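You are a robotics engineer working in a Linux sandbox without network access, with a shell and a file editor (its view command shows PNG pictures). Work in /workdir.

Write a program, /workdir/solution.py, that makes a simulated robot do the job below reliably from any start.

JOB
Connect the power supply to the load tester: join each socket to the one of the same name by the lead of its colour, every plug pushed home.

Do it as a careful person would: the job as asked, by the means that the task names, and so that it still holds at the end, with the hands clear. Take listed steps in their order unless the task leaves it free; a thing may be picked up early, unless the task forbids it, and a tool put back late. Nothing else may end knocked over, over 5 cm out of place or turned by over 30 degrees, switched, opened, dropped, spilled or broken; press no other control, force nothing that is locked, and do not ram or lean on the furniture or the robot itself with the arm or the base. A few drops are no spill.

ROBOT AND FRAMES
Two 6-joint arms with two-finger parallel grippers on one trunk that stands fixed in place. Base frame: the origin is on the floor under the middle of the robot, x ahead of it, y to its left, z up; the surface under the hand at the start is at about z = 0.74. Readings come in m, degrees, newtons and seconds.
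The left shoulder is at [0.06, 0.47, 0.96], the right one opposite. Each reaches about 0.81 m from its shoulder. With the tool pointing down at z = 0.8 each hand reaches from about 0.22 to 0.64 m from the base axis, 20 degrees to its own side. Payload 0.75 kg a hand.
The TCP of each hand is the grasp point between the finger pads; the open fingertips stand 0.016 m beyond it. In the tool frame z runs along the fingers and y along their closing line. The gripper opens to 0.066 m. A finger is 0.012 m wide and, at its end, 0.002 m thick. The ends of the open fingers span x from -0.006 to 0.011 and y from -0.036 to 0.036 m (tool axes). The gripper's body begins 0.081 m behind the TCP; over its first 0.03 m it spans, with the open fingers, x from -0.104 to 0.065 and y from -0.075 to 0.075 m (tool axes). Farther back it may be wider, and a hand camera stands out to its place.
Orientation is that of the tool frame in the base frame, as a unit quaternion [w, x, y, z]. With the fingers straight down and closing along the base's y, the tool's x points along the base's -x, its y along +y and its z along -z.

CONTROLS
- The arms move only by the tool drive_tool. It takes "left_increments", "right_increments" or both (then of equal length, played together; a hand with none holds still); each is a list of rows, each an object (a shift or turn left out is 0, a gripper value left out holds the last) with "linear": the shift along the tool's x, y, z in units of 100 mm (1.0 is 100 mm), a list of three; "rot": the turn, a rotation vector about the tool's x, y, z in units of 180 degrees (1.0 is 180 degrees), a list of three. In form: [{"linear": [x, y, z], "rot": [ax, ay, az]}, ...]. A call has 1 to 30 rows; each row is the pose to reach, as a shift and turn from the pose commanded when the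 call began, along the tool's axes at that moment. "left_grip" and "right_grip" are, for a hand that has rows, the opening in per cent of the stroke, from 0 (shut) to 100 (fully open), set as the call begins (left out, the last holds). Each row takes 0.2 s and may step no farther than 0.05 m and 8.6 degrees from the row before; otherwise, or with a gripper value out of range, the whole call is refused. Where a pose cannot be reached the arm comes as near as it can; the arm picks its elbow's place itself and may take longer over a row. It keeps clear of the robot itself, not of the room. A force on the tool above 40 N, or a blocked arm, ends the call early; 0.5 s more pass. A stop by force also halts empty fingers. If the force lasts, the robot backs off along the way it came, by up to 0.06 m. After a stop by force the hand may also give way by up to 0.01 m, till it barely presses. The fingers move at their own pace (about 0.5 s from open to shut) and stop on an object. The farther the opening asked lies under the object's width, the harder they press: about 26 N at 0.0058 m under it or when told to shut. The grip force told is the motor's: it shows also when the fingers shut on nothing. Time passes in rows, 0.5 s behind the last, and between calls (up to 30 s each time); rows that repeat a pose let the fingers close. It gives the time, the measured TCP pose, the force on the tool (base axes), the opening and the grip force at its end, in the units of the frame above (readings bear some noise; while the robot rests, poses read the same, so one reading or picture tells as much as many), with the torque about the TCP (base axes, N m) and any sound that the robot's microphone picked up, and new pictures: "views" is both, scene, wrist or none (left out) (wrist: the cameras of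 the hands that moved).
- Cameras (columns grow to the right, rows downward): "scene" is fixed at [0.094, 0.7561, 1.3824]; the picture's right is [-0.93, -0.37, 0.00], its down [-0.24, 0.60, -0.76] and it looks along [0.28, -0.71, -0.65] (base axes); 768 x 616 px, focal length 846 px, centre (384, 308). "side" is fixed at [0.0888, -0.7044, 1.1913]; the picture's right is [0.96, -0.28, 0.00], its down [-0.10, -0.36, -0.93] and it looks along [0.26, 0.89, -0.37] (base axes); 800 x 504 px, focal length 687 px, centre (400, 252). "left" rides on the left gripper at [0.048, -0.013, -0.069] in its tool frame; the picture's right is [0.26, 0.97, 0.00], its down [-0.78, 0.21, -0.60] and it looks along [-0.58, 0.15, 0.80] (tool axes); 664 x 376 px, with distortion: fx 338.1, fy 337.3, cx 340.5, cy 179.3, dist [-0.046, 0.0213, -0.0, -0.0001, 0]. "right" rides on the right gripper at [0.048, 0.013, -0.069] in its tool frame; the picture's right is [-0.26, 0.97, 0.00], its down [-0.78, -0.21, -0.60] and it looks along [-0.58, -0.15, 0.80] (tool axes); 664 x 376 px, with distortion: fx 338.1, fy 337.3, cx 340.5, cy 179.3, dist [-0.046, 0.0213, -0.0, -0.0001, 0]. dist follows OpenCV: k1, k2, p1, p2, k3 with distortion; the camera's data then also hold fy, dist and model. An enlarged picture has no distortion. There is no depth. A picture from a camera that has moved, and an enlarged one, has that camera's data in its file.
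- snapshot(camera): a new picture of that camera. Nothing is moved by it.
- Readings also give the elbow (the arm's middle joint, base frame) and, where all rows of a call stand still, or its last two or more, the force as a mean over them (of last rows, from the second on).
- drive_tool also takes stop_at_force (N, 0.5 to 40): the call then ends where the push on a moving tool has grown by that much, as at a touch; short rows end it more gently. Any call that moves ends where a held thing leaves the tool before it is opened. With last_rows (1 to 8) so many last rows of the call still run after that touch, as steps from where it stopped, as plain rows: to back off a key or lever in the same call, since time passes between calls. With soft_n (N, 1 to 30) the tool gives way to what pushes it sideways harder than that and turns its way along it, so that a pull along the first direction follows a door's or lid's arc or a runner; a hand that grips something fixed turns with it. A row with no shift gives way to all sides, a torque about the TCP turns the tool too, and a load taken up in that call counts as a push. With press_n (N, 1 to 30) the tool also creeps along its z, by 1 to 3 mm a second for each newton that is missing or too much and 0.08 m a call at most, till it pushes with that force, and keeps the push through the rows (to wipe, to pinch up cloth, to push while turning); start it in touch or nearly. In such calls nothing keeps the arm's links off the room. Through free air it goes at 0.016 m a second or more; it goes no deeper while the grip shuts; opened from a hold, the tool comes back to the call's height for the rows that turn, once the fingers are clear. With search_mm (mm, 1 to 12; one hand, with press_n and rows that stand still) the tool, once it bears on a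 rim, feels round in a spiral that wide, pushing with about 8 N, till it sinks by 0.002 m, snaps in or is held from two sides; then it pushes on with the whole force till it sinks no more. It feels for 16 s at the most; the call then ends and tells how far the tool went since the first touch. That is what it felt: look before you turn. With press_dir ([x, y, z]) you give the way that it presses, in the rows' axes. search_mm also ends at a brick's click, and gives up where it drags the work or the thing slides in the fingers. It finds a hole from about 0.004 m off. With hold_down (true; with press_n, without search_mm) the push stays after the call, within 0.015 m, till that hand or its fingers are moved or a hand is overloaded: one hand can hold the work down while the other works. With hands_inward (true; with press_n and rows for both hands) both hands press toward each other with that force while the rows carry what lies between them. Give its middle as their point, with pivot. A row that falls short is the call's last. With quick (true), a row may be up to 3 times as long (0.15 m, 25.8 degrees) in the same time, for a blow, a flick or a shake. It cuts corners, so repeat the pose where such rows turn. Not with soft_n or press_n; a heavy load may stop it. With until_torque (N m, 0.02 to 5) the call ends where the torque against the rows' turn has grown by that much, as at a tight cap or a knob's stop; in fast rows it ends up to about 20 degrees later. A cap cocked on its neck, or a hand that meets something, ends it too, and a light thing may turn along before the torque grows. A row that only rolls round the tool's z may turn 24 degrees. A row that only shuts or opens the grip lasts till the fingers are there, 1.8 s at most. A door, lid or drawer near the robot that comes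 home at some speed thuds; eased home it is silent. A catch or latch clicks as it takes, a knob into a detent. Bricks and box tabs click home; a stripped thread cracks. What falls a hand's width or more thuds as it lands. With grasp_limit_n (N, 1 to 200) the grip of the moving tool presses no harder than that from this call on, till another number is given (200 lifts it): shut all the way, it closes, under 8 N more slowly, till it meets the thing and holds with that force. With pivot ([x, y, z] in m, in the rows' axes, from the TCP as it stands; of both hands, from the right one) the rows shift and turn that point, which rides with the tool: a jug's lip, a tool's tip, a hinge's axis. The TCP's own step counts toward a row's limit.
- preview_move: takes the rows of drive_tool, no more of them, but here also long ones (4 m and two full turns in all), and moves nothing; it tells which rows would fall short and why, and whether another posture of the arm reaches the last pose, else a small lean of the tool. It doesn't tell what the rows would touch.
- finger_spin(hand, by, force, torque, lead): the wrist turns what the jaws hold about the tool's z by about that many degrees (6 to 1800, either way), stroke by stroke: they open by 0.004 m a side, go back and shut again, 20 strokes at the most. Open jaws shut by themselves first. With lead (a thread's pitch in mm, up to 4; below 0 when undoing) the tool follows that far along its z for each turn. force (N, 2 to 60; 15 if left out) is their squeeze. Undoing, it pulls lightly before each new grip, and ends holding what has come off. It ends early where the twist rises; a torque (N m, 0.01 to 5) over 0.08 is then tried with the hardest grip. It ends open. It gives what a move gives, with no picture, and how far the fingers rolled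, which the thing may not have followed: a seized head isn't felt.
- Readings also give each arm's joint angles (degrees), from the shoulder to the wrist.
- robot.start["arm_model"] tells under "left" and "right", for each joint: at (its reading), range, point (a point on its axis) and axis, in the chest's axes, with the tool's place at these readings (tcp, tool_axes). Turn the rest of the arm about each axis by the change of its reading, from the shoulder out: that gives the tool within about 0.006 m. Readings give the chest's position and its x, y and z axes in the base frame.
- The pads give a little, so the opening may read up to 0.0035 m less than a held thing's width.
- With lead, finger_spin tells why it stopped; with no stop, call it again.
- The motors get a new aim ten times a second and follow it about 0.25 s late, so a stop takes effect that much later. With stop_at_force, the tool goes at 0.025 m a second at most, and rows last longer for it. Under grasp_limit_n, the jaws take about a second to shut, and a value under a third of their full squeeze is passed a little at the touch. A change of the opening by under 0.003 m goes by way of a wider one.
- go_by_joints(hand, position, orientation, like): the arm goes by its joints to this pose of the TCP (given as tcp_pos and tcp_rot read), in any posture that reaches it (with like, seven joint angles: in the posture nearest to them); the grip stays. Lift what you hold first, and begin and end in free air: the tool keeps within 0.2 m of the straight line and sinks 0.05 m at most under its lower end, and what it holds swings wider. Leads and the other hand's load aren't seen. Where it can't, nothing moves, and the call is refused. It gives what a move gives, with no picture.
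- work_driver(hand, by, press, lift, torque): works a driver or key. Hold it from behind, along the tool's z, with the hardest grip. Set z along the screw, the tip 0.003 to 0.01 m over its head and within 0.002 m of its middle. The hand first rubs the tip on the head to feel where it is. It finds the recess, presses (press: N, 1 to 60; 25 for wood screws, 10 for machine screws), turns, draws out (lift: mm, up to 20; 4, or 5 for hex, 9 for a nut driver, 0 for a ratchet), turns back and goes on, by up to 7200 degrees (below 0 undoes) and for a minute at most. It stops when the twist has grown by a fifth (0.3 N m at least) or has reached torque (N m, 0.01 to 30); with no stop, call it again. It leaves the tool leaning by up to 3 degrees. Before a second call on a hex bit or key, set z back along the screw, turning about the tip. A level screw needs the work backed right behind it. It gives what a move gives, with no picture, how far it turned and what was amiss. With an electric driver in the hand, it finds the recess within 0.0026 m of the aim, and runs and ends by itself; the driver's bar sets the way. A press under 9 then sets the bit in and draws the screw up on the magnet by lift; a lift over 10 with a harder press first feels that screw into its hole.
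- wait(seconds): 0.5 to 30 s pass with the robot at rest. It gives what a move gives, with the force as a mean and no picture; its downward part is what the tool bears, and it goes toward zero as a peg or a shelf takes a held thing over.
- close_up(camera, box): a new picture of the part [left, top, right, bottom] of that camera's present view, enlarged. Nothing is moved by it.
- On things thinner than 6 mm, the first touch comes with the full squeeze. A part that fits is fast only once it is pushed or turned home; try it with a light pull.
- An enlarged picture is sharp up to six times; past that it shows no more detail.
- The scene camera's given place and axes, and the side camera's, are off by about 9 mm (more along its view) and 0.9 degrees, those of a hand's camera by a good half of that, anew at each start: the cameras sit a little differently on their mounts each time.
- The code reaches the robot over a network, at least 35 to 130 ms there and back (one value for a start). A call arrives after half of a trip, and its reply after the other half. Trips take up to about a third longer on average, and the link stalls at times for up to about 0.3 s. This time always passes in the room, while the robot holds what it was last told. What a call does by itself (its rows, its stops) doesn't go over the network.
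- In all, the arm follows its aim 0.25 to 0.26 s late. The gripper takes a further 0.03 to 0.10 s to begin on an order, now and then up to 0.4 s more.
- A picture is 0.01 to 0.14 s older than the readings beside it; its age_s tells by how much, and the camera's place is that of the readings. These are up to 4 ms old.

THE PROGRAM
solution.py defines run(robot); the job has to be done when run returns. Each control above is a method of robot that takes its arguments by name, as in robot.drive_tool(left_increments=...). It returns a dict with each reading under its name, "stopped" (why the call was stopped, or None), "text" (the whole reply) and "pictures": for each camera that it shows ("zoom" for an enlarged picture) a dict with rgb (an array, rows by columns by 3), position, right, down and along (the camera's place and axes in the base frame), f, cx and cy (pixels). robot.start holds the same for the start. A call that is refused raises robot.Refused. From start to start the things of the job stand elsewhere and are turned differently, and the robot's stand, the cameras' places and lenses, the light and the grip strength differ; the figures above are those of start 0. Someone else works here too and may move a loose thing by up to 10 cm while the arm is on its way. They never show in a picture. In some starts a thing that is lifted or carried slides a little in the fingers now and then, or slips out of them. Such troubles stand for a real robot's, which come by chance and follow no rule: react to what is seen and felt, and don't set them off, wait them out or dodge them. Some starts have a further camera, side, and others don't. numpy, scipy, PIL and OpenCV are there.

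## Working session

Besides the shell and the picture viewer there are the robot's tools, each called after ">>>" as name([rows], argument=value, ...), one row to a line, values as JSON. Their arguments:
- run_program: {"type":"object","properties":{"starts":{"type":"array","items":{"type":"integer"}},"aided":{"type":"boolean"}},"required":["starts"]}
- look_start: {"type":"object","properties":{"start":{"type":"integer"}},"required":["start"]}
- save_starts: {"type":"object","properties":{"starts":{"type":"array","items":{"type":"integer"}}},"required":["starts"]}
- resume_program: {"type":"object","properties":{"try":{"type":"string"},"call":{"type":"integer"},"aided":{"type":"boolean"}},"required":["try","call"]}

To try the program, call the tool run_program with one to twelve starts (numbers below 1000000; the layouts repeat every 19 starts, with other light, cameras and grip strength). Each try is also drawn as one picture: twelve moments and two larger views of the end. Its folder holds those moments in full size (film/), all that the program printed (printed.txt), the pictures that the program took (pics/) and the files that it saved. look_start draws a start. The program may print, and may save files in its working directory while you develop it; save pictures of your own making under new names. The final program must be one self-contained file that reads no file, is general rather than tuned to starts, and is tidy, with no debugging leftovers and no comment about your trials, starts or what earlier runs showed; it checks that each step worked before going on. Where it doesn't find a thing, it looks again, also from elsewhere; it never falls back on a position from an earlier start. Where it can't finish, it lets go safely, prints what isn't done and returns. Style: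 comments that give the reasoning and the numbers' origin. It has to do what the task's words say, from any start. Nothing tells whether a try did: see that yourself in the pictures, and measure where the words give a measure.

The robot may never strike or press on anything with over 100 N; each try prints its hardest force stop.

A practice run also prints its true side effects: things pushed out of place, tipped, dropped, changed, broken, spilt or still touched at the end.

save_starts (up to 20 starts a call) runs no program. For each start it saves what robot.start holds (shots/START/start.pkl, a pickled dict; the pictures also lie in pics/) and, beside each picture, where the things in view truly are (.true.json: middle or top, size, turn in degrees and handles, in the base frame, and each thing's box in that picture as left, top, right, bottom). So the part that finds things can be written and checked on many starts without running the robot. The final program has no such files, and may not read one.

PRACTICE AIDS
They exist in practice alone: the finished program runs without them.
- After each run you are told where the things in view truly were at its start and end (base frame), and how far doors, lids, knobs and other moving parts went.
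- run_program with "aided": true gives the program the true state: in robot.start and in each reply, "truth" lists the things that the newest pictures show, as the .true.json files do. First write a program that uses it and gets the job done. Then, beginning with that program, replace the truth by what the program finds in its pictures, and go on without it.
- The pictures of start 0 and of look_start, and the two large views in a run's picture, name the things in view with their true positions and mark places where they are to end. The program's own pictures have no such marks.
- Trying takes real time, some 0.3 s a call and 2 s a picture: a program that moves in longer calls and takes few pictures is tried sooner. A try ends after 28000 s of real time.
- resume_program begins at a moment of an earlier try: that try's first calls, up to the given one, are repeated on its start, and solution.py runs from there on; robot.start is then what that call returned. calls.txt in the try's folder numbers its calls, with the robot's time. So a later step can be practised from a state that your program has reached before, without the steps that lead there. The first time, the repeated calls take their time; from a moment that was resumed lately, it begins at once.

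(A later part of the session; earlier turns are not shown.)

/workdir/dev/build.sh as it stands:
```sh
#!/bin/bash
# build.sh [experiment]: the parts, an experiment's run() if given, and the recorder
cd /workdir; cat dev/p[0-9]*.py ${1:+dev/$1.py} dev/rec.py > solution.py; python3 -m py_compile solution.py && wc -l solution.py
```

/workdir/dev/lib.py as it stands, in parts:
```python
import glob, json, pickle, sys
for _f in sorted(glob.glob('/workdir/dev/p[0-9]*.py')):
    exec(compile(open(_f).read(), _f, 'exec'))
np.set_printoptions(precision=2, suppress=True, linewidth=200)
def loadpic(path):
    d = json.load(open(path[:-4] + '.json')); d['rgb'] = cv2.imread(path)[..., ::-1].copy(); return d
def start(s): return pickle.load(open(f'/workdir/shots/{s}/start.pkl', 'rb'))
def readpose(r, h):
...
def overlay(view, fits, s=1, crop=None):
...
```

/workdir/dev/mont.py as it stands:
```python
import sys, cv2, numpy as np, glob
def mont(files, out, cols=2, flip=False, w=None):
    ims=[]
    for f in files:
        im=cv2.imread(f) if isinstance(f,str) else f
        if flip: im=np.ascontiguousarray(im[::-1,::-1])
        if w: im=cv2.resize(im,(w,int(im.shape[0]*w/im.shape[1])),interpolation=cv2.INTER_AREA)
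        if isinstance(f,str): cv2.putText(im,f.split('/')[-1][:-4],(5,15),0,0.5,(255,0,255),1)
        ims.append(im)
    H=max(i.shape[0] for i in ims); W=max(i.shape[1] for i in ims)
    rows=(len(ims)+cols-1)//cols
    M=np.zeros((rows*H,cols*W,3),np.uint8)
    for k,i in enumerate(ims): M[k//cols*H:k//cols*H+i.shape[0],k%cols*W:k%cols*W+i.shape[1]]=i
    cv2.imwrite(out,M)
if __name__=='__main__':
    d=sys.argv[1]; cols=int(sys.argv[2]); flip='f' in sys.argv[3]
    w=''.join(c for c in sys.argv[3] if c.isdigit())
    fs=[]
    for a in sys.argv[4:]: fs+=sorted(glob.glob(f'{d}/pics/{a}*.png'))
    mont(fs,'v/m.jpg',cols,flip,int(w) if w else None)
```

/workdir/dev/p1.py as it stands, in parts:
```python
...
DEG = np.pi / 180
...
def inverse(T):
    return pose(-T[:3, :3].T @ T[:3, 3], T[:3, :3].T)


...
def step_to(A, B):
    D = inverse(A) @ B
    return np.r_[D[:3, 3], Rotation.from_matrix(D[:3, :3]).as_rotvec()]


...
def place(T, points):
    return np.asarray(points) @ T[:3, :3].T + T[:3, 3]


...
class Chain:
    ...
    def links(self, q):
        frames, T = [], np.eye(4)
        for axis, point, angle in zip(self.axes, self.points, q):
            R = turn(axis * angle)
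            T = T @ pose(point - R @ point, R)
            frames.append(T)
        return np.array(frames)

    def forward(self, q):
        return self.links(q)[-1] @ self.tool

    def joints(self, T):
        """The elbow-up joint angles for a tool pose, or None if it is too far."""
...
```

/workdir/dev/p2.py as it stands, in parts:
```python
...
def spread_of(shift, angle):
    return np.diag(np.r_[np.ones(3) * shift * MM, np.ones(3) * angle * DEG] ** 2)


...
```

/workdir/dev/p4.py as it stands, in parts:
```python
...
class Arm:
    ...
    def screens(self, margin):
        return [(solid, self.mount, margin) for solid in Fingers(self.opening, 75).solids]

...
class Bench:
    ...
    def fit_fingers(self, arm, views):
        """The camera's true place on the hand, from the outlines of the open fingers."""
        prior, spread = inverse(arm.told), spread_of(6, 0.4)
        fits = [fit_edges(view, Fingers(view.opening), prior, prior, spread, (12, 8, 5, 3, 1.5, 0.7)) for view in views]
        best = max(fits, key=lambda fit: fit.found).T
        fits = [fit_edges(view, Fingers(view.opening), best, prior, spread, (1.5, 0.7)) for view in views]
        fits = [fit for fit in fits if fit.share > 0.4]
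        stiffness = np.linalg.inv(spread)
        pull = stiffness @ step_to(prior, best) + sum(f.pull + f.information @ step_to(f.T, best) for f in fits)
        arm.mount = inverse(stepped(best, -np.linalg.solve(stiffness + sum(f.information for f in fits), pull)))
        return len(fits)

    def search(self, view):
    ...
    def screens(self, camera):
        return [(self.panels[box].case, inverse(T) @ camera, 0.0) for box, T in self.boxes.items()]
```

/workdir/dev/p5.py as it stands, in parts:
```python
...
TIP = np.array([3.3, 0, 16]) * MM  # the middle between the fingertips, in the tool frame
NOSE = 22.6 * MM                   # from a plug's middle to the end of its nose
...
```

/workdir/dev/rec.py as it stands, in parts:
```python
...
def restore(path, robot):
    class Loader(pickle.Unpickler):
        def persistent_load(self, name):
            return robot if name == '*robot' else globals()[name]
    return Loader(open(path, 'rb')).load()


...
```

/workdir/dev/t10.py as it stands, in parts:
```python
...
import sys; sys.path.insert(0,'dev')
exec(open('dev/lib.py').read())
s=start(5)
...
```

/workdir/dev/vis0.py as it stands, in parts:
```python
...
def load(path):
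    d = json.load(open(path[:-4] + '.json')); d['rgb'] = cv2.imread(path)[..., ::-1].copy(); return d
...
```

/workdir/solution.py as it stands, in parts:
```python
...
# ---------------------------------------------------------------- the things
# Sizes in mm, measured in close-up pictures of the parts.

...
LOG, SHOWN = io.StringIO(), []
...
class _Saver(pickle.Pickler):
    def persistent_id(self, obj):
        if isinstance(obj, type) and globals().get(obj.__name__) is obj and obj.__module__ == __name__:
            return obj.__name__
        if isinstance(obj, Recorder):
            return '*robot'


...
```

```bash
cd /workdir; ls runs/008*; cat runs/008*/log.txt | cut -c1-420
```

```text
calls.pkl
calls.txt
cp_013.pkl
cp_031.pkl
cp_035.pkl
film
film.png
log.txt
pics
printed.txt
solution.py
#1 t=1.4 go_by_joints [1.2s]
#2 t=2.2 go_by_joints [0.7s]
#3 t=3.5 drive_tool [2.8s] ['right', 'left']
#4 t=5.4 drive_tool [3.5s] ['right', 'left']
#5 t=7.4 drive_tool [3.2s] ['right', 'left']
#6 t=9.7 drive_tool [4.1s] ['right', 'left']
#7 t=11.8 drive_tool [3.4s] ['right', 'left']
#8 t=14.2 drive_tool [4.1s] ['right', 'left']
#9 t=16.3 drive_tool [4.1s] ['right', 'left']
#10 t=18.6 drive_tool [3.4s] ['left']
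True
left [-1.13 -0.23 -0.36  4.2  -0.74 -0.19] [ 1.81  1.43 -4.05 -0.32 -0.63  0.  ] [-0.08  0.88  0.44  0.15  0.04 -0.16] [0.09 0.66 0.42 0.19 0.19 0.13]
right [-0.85 -0.64  0.49  0.03  0.61 -2.33] [ 2.01 -0.39 -0.43  0.43 -0.53 -0.04] [0.1  1.18 0.19 0.03 0.02 0.04] [0.13 0.71 0.41 0.22 0.22 0.16]
supply [474.46 190.17 740.  ] -0.12415138714842544
tester [474.08 -81.07 740.35] -0.0838407129060725
#11 t=23.0 drive_tool [5.3s] ['right', 'left']
orange [0.24 0.3  0.75] 0.93 122 145 145
blue [0.32 0.34 0.75] 0.89 90 94 94
red [0.34 0.2  0.75] 0.91 86 86 86
yellow [0.41 0.33 0.75] 0.88 99 104 104
green [0.44 0.25 0.75] 0.83 80 80 89
orange [ 0.23 -0.14  0.75] 0.92 115 140 140
orange [ 0.48 -0.35  0.75] -0.98 0 139 139
blue [ 0.28 -0.1   0.75] 0.92 80 80 79
red [ 0.28 -0.24  0.75] 0.93 107 109 109
yellow [ 0.35 -0.12  0.75] 0.91 66 66 66
green [ 0.42 -0.2   0.75] 0.84 89 89 89
#12 t=26.4 drive_tool [3.9s] ['right', 'left']
orange [0.23 0.3  0.75] 0.92 131 147 147
red [0.34 0.2  0.75] 0.88 109 109 109
yellow [0.41 0.33 0.75] 0.9 99 104 104
green [0.44 0.25 0.75] 0.85 84 87 87
orange [ 0.23 -0.14  0.75] 0.93 97 113 147
orange [ 0.59 -0.34  0.75] -0.49 0 144 149
blue [ 0.28 -0.1   0.75] 0.93 89 90 90
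red [ 0.28 -0.24  0.75] 0.93 113 128 128
yellow [ 0.35 -0.12  0.75] 0.91 102 102 102
green [ 0.42 -0.2   0.75] 0.87 82 86 86
#13 t=29.8 drive_tool [4.1s] ['right', 'left']
blue [0.32 0.34 0.75] 0.86 92 116 116
red [0.34 0.2  0.75] 0.87 46 46 93
yellow [0.41 0.33 0.75] 0.9 99 110 110
green [0.44 0.25 0.75] 0.84 85 85 85
yellow [ 0.35 -0.12  0.75] 0.89 91 91 91
green [ 0.42 -0.2   0.75] 0.88 83 86 86
#14 t=35.7 drive_tool [3.8s]
#15 t=37.3 drive_tool [3.7s] ['right', 'left']
red [0.34 0.2  0.75] 0.91 125 125 125
refit left [-2.  -0.9  0.9 -0.2  2.5 -1.8]
red [ 0.28 -0.23  0.75] 0.91 120 125 125
refit right [-3.  -3.  -0.4 -0.6  1.1  0.1]
#16 t=39.3 drive_tool [3.1s] ['right', 'left']
red [0.34 0.2  0.75] 0.93 125 125 125
refit left [-0.1  0.  -0.2 -0.1  0.1  0. ]
red [ 0.28 -0.23  0.75] 0.92 125 125 125
refit right [-0.  -0.7 -0.5 -0.2 -0.2 -0.2]
#17 t=40.9 drive_tool [1.1s]
#18 t=42.5 drive_tool [3.1s]
#19 t=43.6 drive_tool [1.6s]
#20 t=44.6 drive_tool [1.9s]
#21 t=45.4 drive_tool [2.6s] ['right', 'left']
down left [ 1.06 -1.41 -0.91  0.32  0.16 -0.21] [338.06 192.23 746.33] [ 1.98 -2.9  -0.88]
held left 125 125 [-0.46 -0.77 -0.1   0.22  0.04 -0.05] tip in plug [-5.92 -0.76 -1.51] lean 23.9
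down right [ 0.05 -0.42 -1.27 -0.04 -0.04 -0.25] [ 278.37 -227.99  744.73] [2.41 3.01 5.12]
held right 125 125 [-0.63  0.01 -0.18  0.34 -0.14  0.23] tip in plug [-4.92 -0.42 -0.66] lean 23.9
#22 t=47.0 drive_tool [3.7s] ['right', 'left']
shut left [ 1.04 -1.21 -1.02  0.32  0.16 -0.21] [337.85 192.23 746.43] [ 1.16 -1.6  -0.05]
held left 34 113 [ 0.79  0.    0.88  0.74 -1.05 -0.5 ] tip in plug [-6.74 -0.85 -2.25] lean 22.8
shut right [-0.62  0.22 -1.09  0.1  -0.11  0.05] [ 278.84 -228.81  744.84] [3.03 3.17 6.49]
held right 95 108 [-1.23 -1.69  0.96 -0.22 -0.25 -1.02] tip in plug [-3.72  1.2  -1.6 ] lean 23.6
grip left 0.025 [ 1.4  1.3 -0.5  0.4 -0.2 -0.1]
grip right 0.025 [-0.2 -0.2 -1.3  0.1  0.1  0.1]
#23 t=48.8 drive_tool [5.8s] ['right', 'left']
held left 46 100 [ 4.83 -0.59 -2.09  1.08 -3.69 -0.39] tip in plug [-11.19   0.53   1.29] lean 20.2
held right 95 109 [-1.62 -1.16  0.46 -0.57 -4.24 -0.04] tip in plug [-3.31  1.17 -0.95] lean 19.9
#24 t=53.8 drive_tool [10.6s]
#25 t=54.6 drive_tool [4.1s] ['right', 'left']
held left 65 101 [ 4.66 -0.65 -1.98  1.18 -3.63 -0.13] tip in plug [-11.02   0.64   1.15] lean 20.2
panel left 60 70 [-0.01  1.07  0.72  0.24 -0.01  0.03] rel [-18.13   0.18  -2.     0.89  -3.88   0.3 ]
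held right 94 109 [-0.09 -0.08 -0.01 -0.11  0.01 -0.41] tip in plug [-3.22  1.23 -0.94] lean 19.9
panel right 51 63 [-1.37  0.45 -1.53 -0.11  0.15  0.13] rel [-21.02  -1.53  -0.33   0.03   0.12  -0.68]
#26 t=56.5 drive_tool [4.9s]
#27 t=57.3 drive_tool [2.9s] ['right', 'left']
held left 65 98 [-0.09 -0.08  0.08  0.43 -0.32 -0.28] tip in plug [-10.93   0.68   1.13] lean 19.9
panel left 42 55 [ 0.16  1.35  0.57  0.35  0.   -0.11] rel [-7.18 -1.08 -0.13  0.09 -0.19 -0.23]
held right 91 110 [ 0.1  -0.05 -0.05  0.02 -0.17 -0.22] tip in plug [-3.33  1.26 -0.88] lean 19.7
panel right 38 52 [-1.42  0.1  -1.9  -0.09  0.19  0.03] rel [-7.41  0.35 -1.26  0.09 -0.07 -0.43]
#28 t=58.5 drive_tool [2.4s]
#29 t=59.5 drive_tool [3.3s]
#30 t=60.6 drive_tool [3.3s]
#31 t=61.6 drive_tool [3.1s]
before [-2.7   0.04 -0.39  0.    0.03  0.08] [ 1.9 -1.8 -1.5]
#32 t=71.4 drive_tool [26.1s] stopped: stopped in row 4 (left hand): it sank and bears again, or is held from two sides; the commanded pose is now the measured one heard: snap stopped in row 4 (left hand): it sank and bears again, or is held from two sides; the commanded pose is now the measured one
after [10.8   0.64 -0.71  1.37  2.91 -2.38] [-9.81  1.11 -0.26]
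time_s: 71.4
left_tcp_pos: [0.451, 0.142, 0.7798]
left_tcp_rot: [0.154, 0.052, 0.987, 0.02]
left_force: [-1.3, 0.5, 2.4]
left_mean force: [-9.81, 1.11, -0.26]
left_moment: [0.05, -0.2, 0.08]
left_width: 0.0248
left_gripper_force: 33.5
left_joint angles: [45.2, 38.7, 0.0, 89.9, -20.5, 41.6, 53.4]
left_elbow: [0.2261, 0.3064, 1.1564]
right_tcp_pos: [0.44, -0.1699, 0.7806]
right_tcp_rot: [0.168, 0.005, 0.986, 0.023]
right_force: [-0.4, -0.9, 0.2]
right_mean force: [-2.35, 0.69, -2.0]
right_moment: [0.03, -0.06, -0.03]
right_width: 0.0249
right_gripper_force: 32.4
right_joint angles: [42.8, 33.1, 0.0, 101.2, -21.6, 31.4, 60.4]
right_elbow: [0.2158, -0.3258, 1.1798]
left joints allow a turn about the tool's z of: [230.0, -120.0]
the left tool went since the first touch: [0.009, 0.0042, -0.0037]
chest position: [-0.0002, -0.0001, 0.9602]
chest axes: [[1.0, 0.0, 0.0001], [0.0, 1.0, 0.0], [-0.0001, 0.0, 1.0]]
heard: snap
stopped in row 4 (left hand): it sank and bears again, or is held from two sides; the commanded pose is now the measured one
#33 t=72.2 drive_tool [2.7s] ['left']
held left 61 99 [-0.77  0.02  0.94 -0.8  -2.76  1.17] tip in plug [-10.13   0.87   0.7 ] lean 17.1
panel left 63 81 [-0.45  0.98  0.47  0.18  0.08  0.1 ] rel [10.74  1.44  1.48  0.72  0.08 -1.42]
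before [-4.04  4.9   2.18  0.55 -0.19  0.35] [-0.38  0.   -0.37]
#34 t=89.8 drive_tool [32.9s]
after [-3.17  3.17 -0.25 -0.65  1.08  2.85] [-9.84 -0.58  2.6 ]
time_s: 89.8
left_tcp_pos: [0.4511, 0.1419, 0.7797]
left_tcp_rot: [0.154, 0.052, 0.987, 0.02]
left_force: [-2.0, 1.3, 1.9]
left_mean force: [-0.07, -0.06, -0.97]
left_moment: [0.04, -0.11, 0.09]
left_width: 0.0248
left_gripper_force: 32.4
left_joint angles: [45.2, 38.8, 0.0, 89.8, -20.5, 41.7, 53.4]
left_elbow: [0.2261, 0.3064, 1.1564]
right_tcp_pos: [0.4413, -0.1725, 0.7787]
right_tcp_rot: [0.157, -0.018, 0.987, 0.016]
right_force: [-6.6, 2.0, -0.1]
right_mean force: [-9.84, -0.58, 2.6]
right_moment: [0.09, 0.04, 0.06]
right_width: 0.0249
right_gripper_force: 33.1
right_joint angles: [42.2, 33.6, 0.0, 100.4, -19.5, 32.5, 55.4]
right_elbow: [0.2174, -0.3263, 1.1779]
right joints allow a turn about the tool's z of: [120.0, -230.0]
the right tool went since the first touch: [0.0009, -0.0039, -0.0012]
chest position: [-0.0003, 0.0, 0.9602]
chest axes: [[1.0, 0.0, 0.0002], [0.0, 1.0, -0.0001], [-0.0002, 0.0001, 1.0]]
#35 t=90.6 drive_tool [2.8s] ['right']
held right 86 109 [-0.1  -0.09  0.77 -0.27 -4.46 -0.03] tip in plug [-3.35  1.36 -1.39] lean 15.3
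panel right 38 57 [-1.92  0.78 -1.99 -0.05  0.22  0.04] rel [-2.79  2.22  2.47 -0.85 -3.41  2.83]
#36 t=92.1 drive_tool [2.7s]
#37 t=93.9 drive_tool [4.2s] ['right', 'left']
real 192s, in calls 180s, calls 38
```

```bash
cd /workdir; export OMP_NUM_THREADS=1 OPENBLAS_NUM_THREADS=1; cat > dev/replay.py <<'E'
"""replay(run dir[, source]) runs a program against a try's recorded replies and returns its globals."""
import pickle, os, sys, json, cv2, numpy as np
class Over(BaseException): pass
class Replay:
    class Refused(Exception): pass
    def __init__(self, d, upto=None):
        self.d, self.calls, self.k, self.upto = d, pickle.load(open(d + '/calls.pkl', 'rb')), 0, upto
        self.base = 0
        self.start = self.full(0)
    def full(self, k):
        r = dict(self.calls[k][2]); r['pictures'] = {n: dict(p) for n, p in r['pictures'].items()}
        for n, p in r['pictures'].items():
            im = cv2.imread(f'{self.d}/pics/{k + self.base:03d}_{n}.png')
            p['rgb'] = im[..., ::-1].copy() if im is not None else np.zeros((376, 664, 3), np.uint8)
        return r
    def __getattr__(self, name):
        def call(**kw):
            self.k += 1
            if self.k >= len(self.calls) or (self.upto and self.k > self.upto): raise Over
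            if self.calls[self.k][0] != name: print('DIVERGED at', self.k, name, self.calls[self.k][0]); raise Over
            if isinstance(self.calls[self.k][2], str): raise self.Refused(self.calls[self.k][2])
            return self.full(self.k)
        return call
def replay(d, src=None, upto=None, base=0):
    G = {'__name__': 'sol', 'REPLAY': True}
    exec(compile(open(src or d + '/solution.py').read(), 'sol', 'exec'), G)
    R = Replay(d, upto); R.base = base
    try: G['run'](R)
    except Over: pass
    return G
E
cat > dev/t11.py <<'E'
import sys; sys.path.insert(0,'dev')
from replay import *
import io; LOG=io.StringIO(); SHOWN=[]
exec(open('dev/lib.py').read())
G=replay('runs/008_start5')
ims=[overlay(v,f,3)[::-1,::-1][250:900,500:1400].copy() for v,f in G['SHOWN'][:8]]
mont(ims,'v/m.jpg',4,w=500)
C=pickle.load(open('runs/008_start5/calls.pkl','rb'))
for k in range(25,36):
    n,kw,r=C[k]; print(k,[x for x in kw if 'incr' in x],np.array(r['left_tcp_pos'])*1000,np.array(r['right_tcp_pos'])*1000,r['right_joint angles'], (np.array(kw['right_increments'][-1]['linear'])*100, np.array(kw['right_increments'][-1]['rot'])*180) if 'right_increments' in kw else '')
t=json.load(open('shots/5/pics/000_scene.true.json')); print([ (x['name'],x.get('middle')) for x in (t if isinstance(t,list) else t['things']) if 'plug' not in x['name']][:12])
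E
python3 dev/t11.py
```

```text
Traceback (most recent call last):
  File "sol", line 1090, in run
  File "sol", line 998, in run
  File "sol", line 947, in pick
  File "sol", line 691, in drive
ValueError: max() iterable argument is empty
[ WARN:0@1.416] global loadsave.cpp:275 findDecoder imread_('runs/008_start5/pics/005_right.png'): can't open/read file: check file path/integrity
[ WARN:0@1.416] global loadsave.cpp:275 findDecoder imread_('runs/008_start5/pics/005_left.png'): can't open/read file: check file path/integrity
[ WARN:0@3.559] global loadsave.cpp:275 findDecoder imread_('runs/008_start5/pics/009_right.png'): can't open/read file: check file path/integrity
[ WARN:0@3.559] global loadsave.cpp:275 findDecoder imread_('runs/008_start5/pics/009_left.png'): can't open/read file: check file path/integrity
[ WARN:0@6.623] global loadsave.cpp:275 findDecoder imread_('runs/008_start5/pics/012_right.png'): can't open/read file: check file path/integrity
[ WARN:0@7.051] global loadsave.cpp:275 findDecoder imread_('runs/008_start5/pics/013_right.png'): can't open/read file: check file path/integrity
[ WARN:0@7.051] global loadsave.cpp:275 findDecoder imread_('runs/008_start5/pics/013_left.png'): can't open/read file: check file path/integrity
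Traceback (most recent call last):
  File "/workdir/dev/t11.py", line 7, in <module>
    mont(ims,'v/m.jpg',4,w=500)
    ~~~~^^^^^^^^^^^^^^^^^^^^^^^
  File "/workdir/dev/mont.py", line 10, in mont
    H=max(i.shape[0] for i in ims); W=max(i.shape[1] for i in ims)
ValueError: max() iterable argument is empty
```

```bash
cd /workdir; df -h . | tail -1; du -sh runs/008_start5; ls runs/008_start5/pics/*.png | sed 's/.*\///' | tr '\n' ' '; export OMP_NUM_THREADS=1 OPENBLAS_NUM_THREADS=1; cat > dev/t11.py <<'E'
import sys; sys.path.insert(0,'dev')
import io; LOG=io.StringIO(); SHOWN=[]
exec(open('dev/lib.py').read())
C=pickle.load(open('runs/008_start5/calls.pkl','rb'))
for k in range(25,36):
    n,kw,r=C[k]; print(k,[x[0] for x in kw if 'incr' in x],np.array(r['left_tcp_pos'])*1000,np.array(r['right_tcp_pos'])*1000,r['right_joint angles'], (np.array(kw['right_increments'][-1]['linear'])*100, np.array(kw['right_increments'][-1]['rot'])*180) if 'right_increments' in kw else '')
t=json.load(open('shots/5/pics/000_scene.true.json')); print(str(t)[:1500])
E
python3 dev/t11.py
```

```text
/dev/vda        252G  1.6G   80G   2% /
22M	runs/008_start5
000_left.png 000_right.png 000_scene.png 000_side.png 003_left.png 003_right.png 004_left.png 004_right.png 006_left.png 006_right.png 007_left.png 007_right.png 008_left.png 008_right.png 010_left.png 010_right.png 011_left.png 011_right.png 012_left.png 014_left.png 014_right.png 015_left.png 015_right.png 017_left.png 017_right.png 020_left.png 020_right.png 021_left.png 021_right.png 027_left.png 027_right.png 028_left.png 028_right.png 030_left.png 030_right.png 033_left.png 033_right.png 035_left.png 035_right.png 043_left.png 046_right.png 048_left.png 048_right.png 25 ['l', 'r'] [420.5 137.7 776. ] [ 423.2 -175.6  778.6] [44.1,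 31.6, 0.0, 104.9, -24.1, 30.6, 65.2] (array([0., 0., 0.]), array([0., 0., 0.]))
26 ['l', 'r'] [432.1 138.7 779. ] [ 436.6 -174.1  777.2] [43.0, 33.1, 0.0, 102.2, -22.8, 31.2, 62.5] (array([-11.41,   0.06,   5.56]), array([ 0.11,  0.35, -0.47]))
27 ['l', 'r'] [432.2 138.6 779. ] [ 436.7 -174.   777.2] [43.0, 33.1, 0.0, 102.2, -22.8, 31.2, 62.5] (array([0., 0., 0.]), array([0., 0., 0.]))
28 ['l', 'r'] [436.3 140.  778.5] [ 440.  -174.7  778.2] [42.6, 33.4, 0.0, 101.3, -22.0, 32.1, 60.8] (array([-3.71, -0.53,  0.79]), array([-0.01,  0.15, -0.46]))
29 ['l', 'r'] [436.8 139.5 778.6] [ 439.8 -175.4  776.7] [42.5, 33.4, 0.0, 101.6, -22.1, 31.5, 60.4] (array([-0.26, -1.78, -5.14]), array([-0.39, -0.46,  0.05]))
30 ['l', 'r'] [436.7 139.5 778.7] [ 440.2 -175.8  777.3] [42.5, 33.4, 0.0, 101.5, -22.2, 31.7, 61.2] (array([-8.84,  5.87, -6.95]), array([-0.84, -0.9 ,  0.76]))
31 ['r'] [436.7 139.6 778.8] [ 440.3 -172.8  778.7] [42.5, 33.3, 0.0, 101.2, -21.3, 31.7, 60.4] (array([-1.13,  1.81, -0.41]), array([-0.42, -0.26, -0.36]))
32 ['l'] [451.  142.  779.8] [ 440.  -169.9  780.6] [42.8, 33.1, 0.0, 101.2, -21.6, 31.4, 60.4] 
33 ['l'] [451.  142.  779.8] [ 440.  -169.9  780.6] [42.8, 33.1, 0.0, 101.2, -21.6, 31.4, 60.4] 
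34 ['r'] [451.1 141.9 779.7] [ 441.3 -172.5  778.7] [42.2, 33.6, 0.0, 100.4, -19.5, 32.5, 55.4] (array([0., 0., 0.]), array([0., 0., 0.]))
35 ['r'] [451.1 141.9 779.7] [ 441.3 -172.7  778.8] [42.2, 33.6, 0.0, 100.4, -19.5, 32.6, 55.4] (array([0., 0., 0.]), array([0., 0., 0.]))
{'time_s': 0.0, 'things': [{'name': 'orange test lead', 'centre': [0.229, 0.083, 0.744], 'corners': [[0.232, 0.283, 0.746], [0.226, -0.117, 0.746], [0.226, -0.117, 0.746], [0.232, 0.283, 0.746]], 'top_z': 0.746, 'box': [322, 240, 440, 480]}, {'name': 'orange block plug', 'centre': [0.232, 0.304, 0.746], 'size': [0.042, 0.013, 0.044], 'yaw': -1.0, 'tilt': 90, 'foot_top_z': [0.74, 0.753], 'box': [286, 478, 343, 528]}, {'name': 'orange block plug', 'centre': [0.226, -0.138, 0.746], 'size': [0.042, 0.013, 0.044], 'yaw': 179.0, 'tilt': 90, 'foot_top_z': [0.74, 0.753], 'box': [423, 218, 461, 244]}, {'name': 'blue test lead', 'centre': [0.3, 0.12, 0.744], 'corners': [[0.279, -0.079, 0.746], [0.279, -0.079, 0.746], [0.317, 0.319, 0.746], [0.317, 0.319, 0.746]], 'top_z': 0.746, 'box': [219, 249, 390, 491]}, {'name': 'blue block plug', 'centre': [0.318, 0.34, 0.746], 'size': [0.017, 0.013, 0.044], 'yaw': -4.0, 'tilt': 90, 'foot_top_z': [0.74, 0.753], 'box': [189, 487, 225, 534]}, {'name': 'blue block plug', 'centre': [0.275, -0.1, 0.746], 'size': [0.017, 0.013, 0.044], 'yaw': 171.0, 'tilt': 90, 'foot_top_z': [0.74, 0.753], 'box': [385, 229, 408, 254]}, {'name': 'red test lead', 'centre': [0.309, -0.015, 0.744], 'corners': [[0.283, -0.213, 0.746], [0.283, -0.213, 0.746], [0.33, 0.184, 0.746], [0.33, 0.184, 0.746]], 'top_z': 0.746, 'box': [265, 194, 416, 386]}, {'name': 'red block plug', 'centre': [0.333, 0.205, 0.746], 'size': [0.026, 0.013, 0.044], 'yaw': -7.0, 'tilt': 90, 'foot_top_z'
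```

```bash
cd /workdir; export OMP_NUM_THREADS=1 OPENBLAS_NUM_THREADS=1; python3 - <<'E'
s=open('dev/replay.py').read()
s=s.replace("""        self.base = 0
""","""        import glob
        self.files = {}
        for cam in ('left', 'right', 'scene', 'side', 'zoom'):
            fs = sorted(glob.glob(f'{d}/pics/*_{cam}.png'), key=lambda f: int(os.path.basename(f).split('_')[0]))
            ks = [k for k, c in enumerate(self.calls) if isinstance(c[2], dict) and cam in c[2]['pictures']]
            self.files.update({(k, cam): f for k, f in zip(ks[::-1], fs[::-1])})
""").replace("im = cv2.imread(f'{self.d}/pics/{k + self.base:03d}_{n}.png')","im = cv2.imread(self.files[k, n]) if (k, n) in self.files else None").replace("; R.base = base","").replace(", base=0","")
s=s.replace("def replay(d, src=None, upto=None):","def replay(d, src=None, upto=None, hook=None):").replace("    R = Replay(d, upto)","    if hook: hook(G)\n    R = Replay(d, upto)")
open('dev/replay.py','w').write(s)
E
cat > dev/t11.py <<'E'
import sys; sys.path.insert(0,'dev')
from replay import *
import io; LOG=io.StringIO(); SHOWN=[]
exec(open('dev/lib.py').read())
def hook(G):
    old=G['Rig'].send
    def send(self,*a,**k):
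        r=old(self,*a,**k)
        n=len(self.robot.calls)-1
        if n>=14:
            for arm in self.arms:
                c=arm.chain.joints(arm.command)
                OUT[arm.hand].append(f'{n} {arm.hand[0]} cmd {c/DEG} q {arm.q/DEG} lag {(arm.q-c)/DEG} way {arm.way.round(1)}')
        return r
    G['Rig'].send=send
OUT={'left':[],'right':[]}
G=replay('runs/008_start5',hook=hook)
for h in OUT: print('\n'.join(OUT[h]))
ims=[overlay(v,f,3)[::-1,::-1][250:900,500:1400].copy() for v,f in G['SHOWN'][:8]]
mont(ims,'v/m.jpg',4,w=500)
E
python3 dev/t11.py; head -40 runs/008_start5/calls.txt | tr '\n' ';'
```

```text
cut short stopped in row 4 (left hand): it sank and bears again, or is held from two sides; the commanded pose is now the measured one []
True /workdir
14 l cmd [ 57.02  32.26  86.57 -20.74  82.02 146.14] q [ 56.78  32.4   87.39 -20.49  81.59 145.93] lag [-0.23  0.14  0.83  0.25 -0.43 -0.21] way [ 1.  1. -1. -1.  1.  1.]
15 l cmd [ 56.52  37.71  90.38 -21.47  73.47 148.3 ] q [ 56.51  38.05  90.43 -21.1   73.51 148.03] lag [-0.    0.34  0.05  0.38  0.03 -0.27] way [-1.  1.  1. -1. -1.  1.]
16 l cmd [ 54.14  35.08  97.57 -22.55  64.65 146.54] q [ 54.24  36.89  97.5  -22.45  64.69 146.74] lag [ 0.11  1.81 -0.07  0.1   0.04  0.2 ] way [-1. -1.  1. -1. -1. -1.]
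17 l cmd [ 54.08  35.09  97.66 -22.12  64.36 146.54] q [ 54.14  36.87  97.55 -22.3   64.36 146.69] lag [ 0.05  1.78 -0.11 -0.18 -0.01  0.14] way [-1. -1.  1.  1. -1. -1.]
18 l cmd [ 54.08  38.44  97.41 -22.84  62.64 147.49] q [ 54.12  38.69  97.82 -22.57  62.93 147.16] lag [ 0.04  0.25  0.41  0.26  0.28 -0.33] way [-1.   1.   0.5 -1.  -1.   1. ]
19 l cmd [ 54.1   38.51  96.6  -22.85  62.61 147.55] q [ 54.05  39.01  96.91 -22.53  62.89 147.05] lag [-0.06  0.5   0.31  0.33  0.28 -0.5 ] way [-0.8  1.  -1.  -1.  -1.   1. ]
20 l cmd [ 54.3   37.04  97.55 -22.87  62.58 147.63] q [ 54.18  38.85  97.28 -22.77  62.71 147.56] lag [-0.12  1.82 -0.27  0.11  0.12 -0.07] way [ 1. -1.  1. -1. -1.  1.]
21 l cmd [ 54.3   37.04  97.55 -22.87  62.58 147.63] q [ 54.18  38.83  97.35 -22.77  62.68 147.57] lag [-0.12  1.79 -0.21  0.1   0.09 -0.06] way [ 1. -1.  1. -1. -1.  1.]
22 l cmd [ 54.3   37.04  97.55 -22.87  62.58 147.63] q [ 54.2   38.8   97.38 -22.77  62.68 147.59] lag [-0.1   1.76 -0.17  0.11  0.09 -0.04] way [ 1. -1.  1. -1. -1.  1.]
23 l cmd [ 54.32  28.4   96.06 -21.32  71.9  144.35] q [ 54.4   30.35  96.55 -21.33  71.58 144.49] lag [ 0.08  1.95  0.49 -0.01 -0.32  0.14] way [ 1. -1. -1.  1.  1. -1.]
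24 l cmd [ 50.33  35.4   98.25 -35.93  34.78  73.92] q [ 50.62  35.45  99.66 -36.45  34.65  74.98] lag [ 0.29  0.06  1.41 -0.52 -0.13  1.06] way [-1.  1. -1. -1. -1.  1.]
25 l cmd [ 50.33  35.4   98.25 -35.93  34.78  73.92] q [ 50.61  35.55  99.69 -36.76  34.54  75.39] lag [ 0.29  0.15  1.44 -0.84 -0.23  1.47] way [-1.  1. -1. -1. -1.  1.]
26 l cmd [ 47.71  36.14  94.76 -26.77  37.37  63.55] q [ 47.89  36.35  95.73 -26.74  36.89  63.9 ] lag [ 0.18  0.21  0.98  0.03 -0.48  0.35] way [-1.  1. -1.  1.  1. -1.]
27 l cmd [ 47.71  36.14  94.76 -26.77  37.37  63.55] q [ 47.86  36.33  95.77 -26.67  36.76  63.83] lag [ 0.15  0.19  1.02  0.1  -0.62  0.28] way [-1.  1. -1.  1.  1. -1.]
28 l cmd [ 47.17  36.42  94.11 -25.85  37.52  62.56] q [ 47.28  36.78  94.85 -25.72  37.36  62.83] lag [ 0.11  0.36  0.74  0.13 -0.16  0.27] way [-1.  1. -1.  1.  1. -1.]
29 l cmd [ 47.3   34.9   94.99 -26.22  36.95  62.96] q [ 47.23  36.76  94.9  -25.72  37.05  62.73] lag [-0.07  1.86 -0.08  0.5   0.09 -0.24] way [ 0.7 -1.   1.  -1.  -1.   1. ]
30 l cmd [ 47.38  34.83  95.06 -26.33  37.19  63.09] q [ 47.27  36.72  94.99 -25.93  36.97  62.95] lag [-0.1   1.89 -0.07  0.4  -0.23 -0.14] way [ 1. -1.  1. -1.  0.  1.]
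31 l cmd [ 47.38  34.83  95.06 -26.33  37.19  63.09] q [ 47.3   36.74  94.94 -25.99  37.11  62.99] lag [-0.08  1.9  -0.13  0.33 -0.08 -0.1 ] way [ 1. -1.  1. -1.  0.  1.]
32 l cmd [ 45.21  37.64  89.5  -20.76  41.66  53.41] q [ 45.22  38.72  89.88 -20.58  41.52  53.47] lag [ 0.02  1.08  0.38  0.17 -0.14  0.06] way [ 1. -1.  1. -1.  0.  1.]
33 l cmd [ 45.21  37.64  89.5  -20.76  41.66  53.41] q [ 45.22  38.72  89.88 -20.58  41.52  53.47] lag [ 0.02  1.08  0.38  0.17 -0.14  0.06] way [ 1. -1.  1. -1.  0.  1.]
34 l cmd [ 45.21  37.64  89.5  -20.76  41.66  53.41] q [ 45.22  38.75  89.84 -20.58  41.53  53.46] lag [ 0.02  1.11  0.34  0.18 -0.13  0.05] way [ 1. -1.  1. -1.  0.  1.]
35 l cmd [ 45.21  37.64  89.5  -20.76  41.66  53.41] q [ 45.22  38.75  89.84 -20.58  41.53  53.46] lag [ 0.02  1.11  0.34  0.18 -0.13  0.05] way [ 1. -1.  1. -1.  0.  1.]
36 l cmd [ 45.21  37.64  89.5  -20.76  41.66  53.41] q [ 45.21  38.79  90.06 -20.69  41.26  53.48] lag [ 0.01  1.15  0.56  0.06 -0.4   0.07] way [ 1. -1.  1. -1.  0.  1.]
37 l cmd [ 47.05  30.25  93.44 -20.12  45.24  54.24] q [ 47.02  32.15  93.94 -20.31  44.46  54.12] lag [-0.02  1.9   0.5  -0.19 -0.78 -0.12] way [ 1. -1.  1.  1.  1.  1.]
14 r cmd [ 55.97  24.    99.91  -9.68  77.5  163.46] q [ 56.19  24.44  99.66  -9.63  77.5  163.29] lag [ 0.23  0.44 -0.24  0.05  0.   -0.17] way [-1.  1.  1.  1.  1.  1.]
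15 r cmd [ 55.57  30.07 103.09 -10.76  67.83 164.96] q [ 55.74  30.73 102.69 -10.59  68.26 164.7 ] lag [ 0.17  0.65 -0.4   0.17  0.44 -0.26] way [-1.  1.  1. -1. -1.  1.]
16 r cmd [ 54.17  29.56 109.56 -10.91  60.45 164.28] q [ 54.17  30.53 109.16 -10.85  60.62 164.3 ] lag [-0.    0.98 -0.4   0.07  0.18  0.02] way [-1.   0.2  1.  -1.  -1.  -1. ]
17 r cmd [ 54.43  30.61 108.5  -10.32  60.93 164.69] q [ 54.26  30.84 109.14 -10.49  60.66 164.6 ] lag [-0.16  0.23  0.64 -0.16 -0.28 -0.09] way [ 1.  1. -1.  1.  1.  1.]
18 r cmd [ 54.46  32.94 108.31 -10.89  58.43 165.07] q [ 54.29  33.08 108.83 -10.85  58.43 165.08] lag [-0.16  0.14  0.52  0.04  0.    0.01] way [ 1.  1. -1. -1. -1.  1.]
19 r cmd [ 54.46  33.02 109.3  -10.54  58.96 164.76] q [ 54.35  33.16 108.79 -10.83  58.75 164.95] lag [-0.11  0.14 -0.52 -0.29 -0.21  0.19] way [ 1.  1.  1.  1.  1. -1.]
20 r cmd [ 54.27  33.08 109.39 -10.51  58.96 164.73] q [ 54.41  33.18 108.83 -10.72  59.01 164.68] lag [ 0.14  0.1  -0.56 -0.21  0.05 -0.05] way [-0.6  1.   1.   1.   1.  -1. ]
21 r cmd [ 54.27  33.08 109.39 -10.51  58.96 164.73] q [ 54.42  33.17 108.85 -10.71  59.   164.69] lag [ 0.15  0.09 -0.54 -0.2   0.04 -0.04] way [-0.6  1.   1.   1.   1.  -1. ]
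22 r cmd [ 54.27  33.08 109.39 -10.51  58.96 164.73] q [ 54.25  33.18 108.83 -10.66  59.11 164.8 ] lag [-0.03  0.1  -0.56 -0.15  0.15  0.07] way [-0.6  1.   1.   1.   1.  -1. ]
23 r cmd [ 54.15  21.8  107.41  -9.57  69.57 162.66] q [ 54.09  23.66 107.9   -9.68  69.26 162.97] lag [-0.06  1.86  0.49 -0.11 -0.31  0.31] way [-0.6 -1.  -1.   1.   1.  -1. ]
24 r cmd [ 44.01  31.42 103.93 -24.42  30.59  65.16] q [ 44.11  31.55 104.87 -23.91  30.69  64.97] lag [ 0.1   0.13  0.93  0.5   0.09 -0.19] way [-1.  1. -1. -1. -1.  1.]
25 r cmd [ 44.01  31.42 103.93 -24.42  30.59  65.16] q [ 44.13  31.6  104.85 -24.13  30.63  65.19] lag [0.13 0.18 0.91 0.28 0.04 0.03] way [-1.  1. -1. -1. -1.  1.]
26 r cmd [ 42.75  32.89 101.26 -22.63  31.6   61.72] q [ 42.96  33.14 102.14 -22.79  31.22  62.37] lag [ 0.22  0.25  0.88 -0.16 -0.37  0.65] way [-1.  1. -1.  1.  1. -1.]
27 r cmd [ 42.75  32.89 101.26 -22.63  31.6   61.72] q [ 42.96  33.16 102.1  -22.78  31.24  62.36] lag [ 0.22  0.27  0.84 -0.15 -0.36  0.63] way [-1.  1. -1.  1.  1. -1.]
28 r cmd [ 42.3   33.16 100.53 -21.93  31.95  60.16] q [ 42.58  33.42 101.19 -21.91  32.13  60.62] lag [0.28 0.26 0.66 0.02 0.18 0.47] way [-1.  1. -1.  1.  1. -1.]
29 r cmd [ 42.25  32.01 101.69 -22.31  31.37  60.48] q [ 42.5   33.47 101.54 -22.14  31.55  60.5 ] lag [ 0.26  1.46 -0.15  0.17  0.18  0.02] way [-1.  -0.4  1.  -1.  -1.   1. ]
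30 r cmd [ 42.23  31.46 100.53 -21.96  31.78  60.59] q [ 42.46  33.42 101.47 -22.16  31.72  61.02] lag [ 0.23  1.96  0.94 -0.2  -0.06  0.43] way [-1. -1. -1.  1.  1.  1.]
31 r cmd [ 42.25  31.43 100.45 -21.94  31.39  60.21] q [ 42.56  33.4  101.12 -21.36  31.76  60.44] lag [0.31 1.96 0.67 0.58 0.37 0.22] way [-0.8 -1.  -1.   1.  -1.  -1. ]
32 r cmd [ 42.25  31.43 100.45 -21.94  31.39  60.21] q [ 42.86  33.18 101.19 -21.73  31.39  60.61] lag [ 0.61  1.75  0.74  0.21 -0.    0.39] way [-0.8 -1.  -1.   1.  -1.  -1. ]
33 r cmd [ 42.25  31.43 100.45 -21.94  31.39  60.21] q [ 42.86  33.18 101.19 -21.73  31.39  60.61] lag [ 0.61  1.75  0.74  0.21 -0.    0.39] way [-0.8 -1.  -1.   1.  -1.  -1. ]
34 r cmd [ 42.08  32.56 100.06 -19.66  32.5   55.04] q [ 42.23  33.67 100.32 -19.52  32.59  55.35] lag [0.14 1.11 0.26 0.15 0.09 0.31] way [-0.8 -1.  -1.   1.  -1.  -1. ]
35 r cmd [ 42.08  32.56 100.06 -19.66  32.5   55.04] q [ 42.21  33.64 100.35 -19.51  32.58  55.33] lag [0.12 1.07 0.3  0.15 0.08 0.29] way [-0.8 -1.  -1.   1.  -1.  -1. ]
36 r cmd [ 42.08  32.56 100.06 -19.66  32.5   55.04] q [ 39.32  33.57 100.24 -19.74  32.48  55.41] lag [-2.76  1.    0.18 -0.08 -0.02  0.37] way [-0.8 -1.  -1.   1.  -1.  -1. ]
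37 r cmd [ 41.02  24.46 103.76 -18.53  36.67  54.87] q [ 38.28  25.69 103.77 -18.85  35.56  55.08] lag [-2.75  1.23  0.   -0.32 -1.11  0.21] way [ 1. -1.  1.  1.  1. -1.]
1 1.4 s go_by_joints;2 2.2 s go_by_joints;3 3.5 s drive_tool;4 5.4 s drive_tool;5 7.4 s drive_tool;6 9.7 s drive_tool;7 11.8 s drive_tool;8 14.2 s drive_tool;9 16.3 s drive_tool;10 18.6 s drive_tool;11 23.0 s drive_tool;12 26.4 s drive_tool;13 29.8 s drive_tool;14 35.7 s drive_tool;15 37.3 s drive_tool;16 39.3 s drive_tool;17 40.9 s drive_tool;18 42.5 s drive_tool;19 43.6 s drive_tool;20 44.6 s drive_tool;21 45.4 s drive_tool;22 47.0 s drive_tool;23 48.8 s drive_tool;24 53.8 s drive_tool;25 54.6 s drive_tool;26 56.5 s drive_tool;27 57.3 s drive_tool;28 58.5 s drive_tool;29 59.5 s drive_tool;30 60.6 s drive_tool;31 61.6 s drive_tool;32 71.4 s drive_tool;33 72.2 s drive_tool;34 89.8 s drive_tool;35 90.6 s drive_tool;36 92.1 s drive_tool;37 93.9 s drive_tool;
```

View /workdir/v/m.jpg

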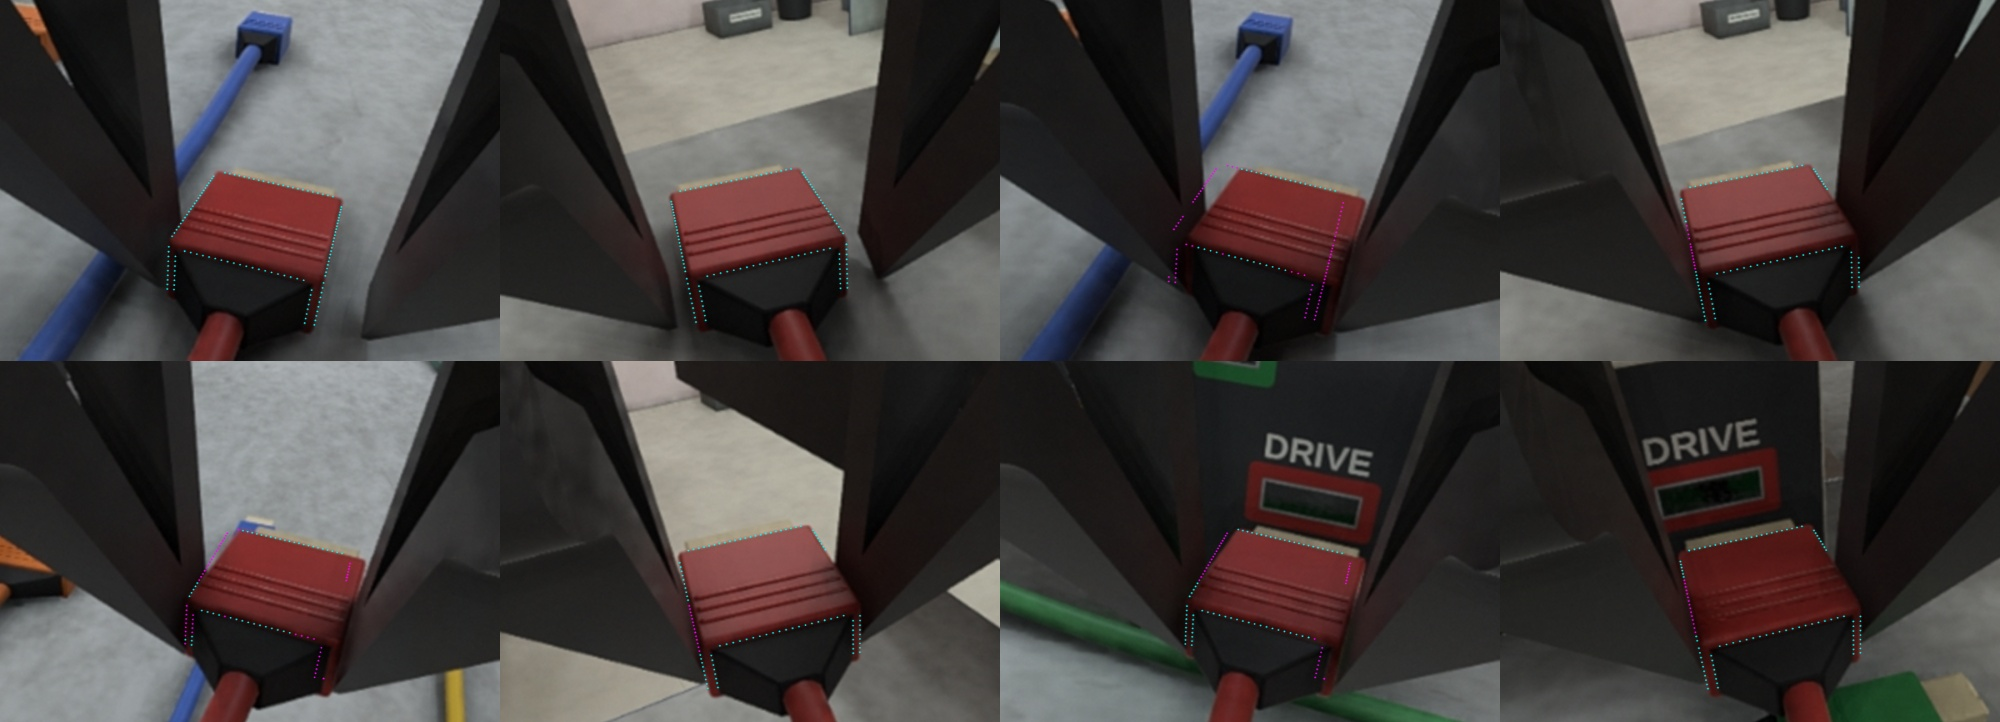

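```bash
cd /workdir; python3 - <<'E'
s=open('dev/p4.py').read()
s=s.replace("""        prior, spread = inverse(arm.told), spread_of(6, 0.4)
""","""        prior, spread = inverse(arm.told), spread_of(6, 0.4)
        for view in views:
            view.screens = []
""").replace("""        return len(fits)
""","""        for view in views:
            view.screens = arm.screens(1.0)
        print('mount', arm.hand, len(fits), step_to(arm.told, arm.mount) / U, file=LOG)  # dev
        return len(fits)
""")
open('dev/p4.py','w').write(s)
E
cat > dev/e8.py <<'E'


def jac(chain, q, point):
    frames = chain.links(q)
    axes = np.einsum('kij,kj->ki', frames[:, :3, :3], chain.axes)
    points = np.array([place(F, p) for F, p in zip(frames, chain.points)])
    return np.c_[np.cross(axes, point - points), axes].T


def run(robot):
    H = restore('/workdir/runs/008_start5/cp_035.pkl', robot); rig, bench = H.rig, H.bench
    a = H.left; q0 = a.q.copy(); c0 = a.chain.joints(a.command); T0 = a.tool
    K = np.array([43, 265, 227, 10.4, 37, 10.4])
    def log(tag):
        W = np.r_[a.force, rig.reply['left_moment']]
        tau = jac(a.chain, a.q, a.read[:3, 3]).T @ W
        print(tag, 'dc', (a.chain.joints(a.command) - c0) / DEG, 'dq', (a.q - q0) / DEG, 'tau', tau, 'F', a.force, 'dx', (place(a.tool, TIP) - place(T0, TIP)) * 1000, file=LOG)
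    def go(dc, n=3, hold=4):
        c = a.chain.joints(a.command)
        rig.send({a: [a.chain.forward(c + (c0 + dc - c) * min(1, k / n)) for k in range(1, n + hold + 1)]})
    nose = place(a.read @ a.grip, (NOSE, 0, 0)); J = jac(a.chain, q0, nose)
    print('tau per N', J[0], 'deg per N', J[0] / K / DEG, file=LOG)
    go(np.zeros(6)); log('zero')
    for F in (4, 8, 12, 0):
        go(J[0] * F / K); log(f'push {F}')
    for j, d in enumerate((3, 1.5, 1.5, 5, 3, 4)):
        for s in (1, -1):
            go(J[0] * 4 / K + np.eye(6)[j] * d * s * DEG); log(f'joint {j} {s * d}')
    go(np.zeros(6)); log('zero')
    for F in (-2, -4, -6, -8, -10, -13, -16):
        go(J[0] * F / K, 2, 3); log(f'pull {F}')
        if (place(a.tool, TIP) - place(T0, TIP))[0] < -0.004: break
E
bash dev/build.sh e8
```

```text
1095 solution.py
```

>>> resume_program(try="008_start5", call=35)

```text
start 5: the program ran to its end; ended at 138 s after 21 calls; force stops 0; side effects: wr drive plug supply is still touched; wr drive plug tester is still touched; picture: runs/009_start5/film.png
truly, at the start (base frame, m): orange test lead middle [0.229, 0.083, 0.744]; orange block plug middle [0.232, 0.304, 0.746], turned -1.0 degrees; orange block plug middle [0.226, -0.138, 0.746], turned 179.0 degrees; blue test lead middle [0.3, 0.12, 0.744]; blue block plug middle [0.318, 0.34, 0.746], turned -4.0 degrees; blue block plug middle [0.275, -0.1, 0.746], turned 171.0 degrees; red test lead middle [0.309, -0.015, 0.744]; red block plug middle [0.333, 0.205, 0.746], turned -7.0 degrees; red block plug middle [0.278, -0.233, 0.746], turned 169.0 degrees; yellow test lead middle [0.379, 0.109, 0.744]; yellow block plug middle [0.406, 0.328, 0.746], turned -7.0 degrees; yellow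 block plug middle [0.352, -0.111, 0.746], turned 173.0 degrees; green test lead middle [0.425, 0.031, 0.744]; green block plug middle [0.436, 0.252, 0.746], turned -3.0 degrees; green block plug middle [0.413, -0.189, 0.746], turned 177.0 degrees
truly, at the end (base frame, m): orange test lead middle [0.229, 0.083, 0.744]; orange block plug middle [0.232, 0.304, 0.746], turned -1.0 degrees; orange block plug middle [0.226, -0.138, 0.746], turned 179.0 degrees; blue test lead middle [0.3, 0.12, 0.744]; blue block plug middle [0.318, 0.34, 0.746], turned -4.0 degrees; blue block plug middle [0.275, -0.1, 0.746], turned 171.0 degrees; red test lead middle [0.368, -0.021, 0.768]; red block plug middle [0.442, 0.138, 0.768], turned -90.0 degrees; red block plug middle [0.455, -0.177, 0.769], turned -88.0 degrees; yellow test lead middle [0.379, 0.109, 0.744]; yellow block plug middle [0.406, 0.328, 0.746], turned -7.0 degrees; yellow block plug middle [0.352, -0.111, 0.746], turned 173.0 degrees; green test lead middle [0.425, 0.031, 0.744]; green block plug middle [0.436, 0.252, 0.746], turned -3.0 degrees; green block plug middle [0.413, -0.189, 0.746], turned 177.0 degrees; five key cap middle [0.542, 0.488, 0.754], turned -90.0 degrees
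```

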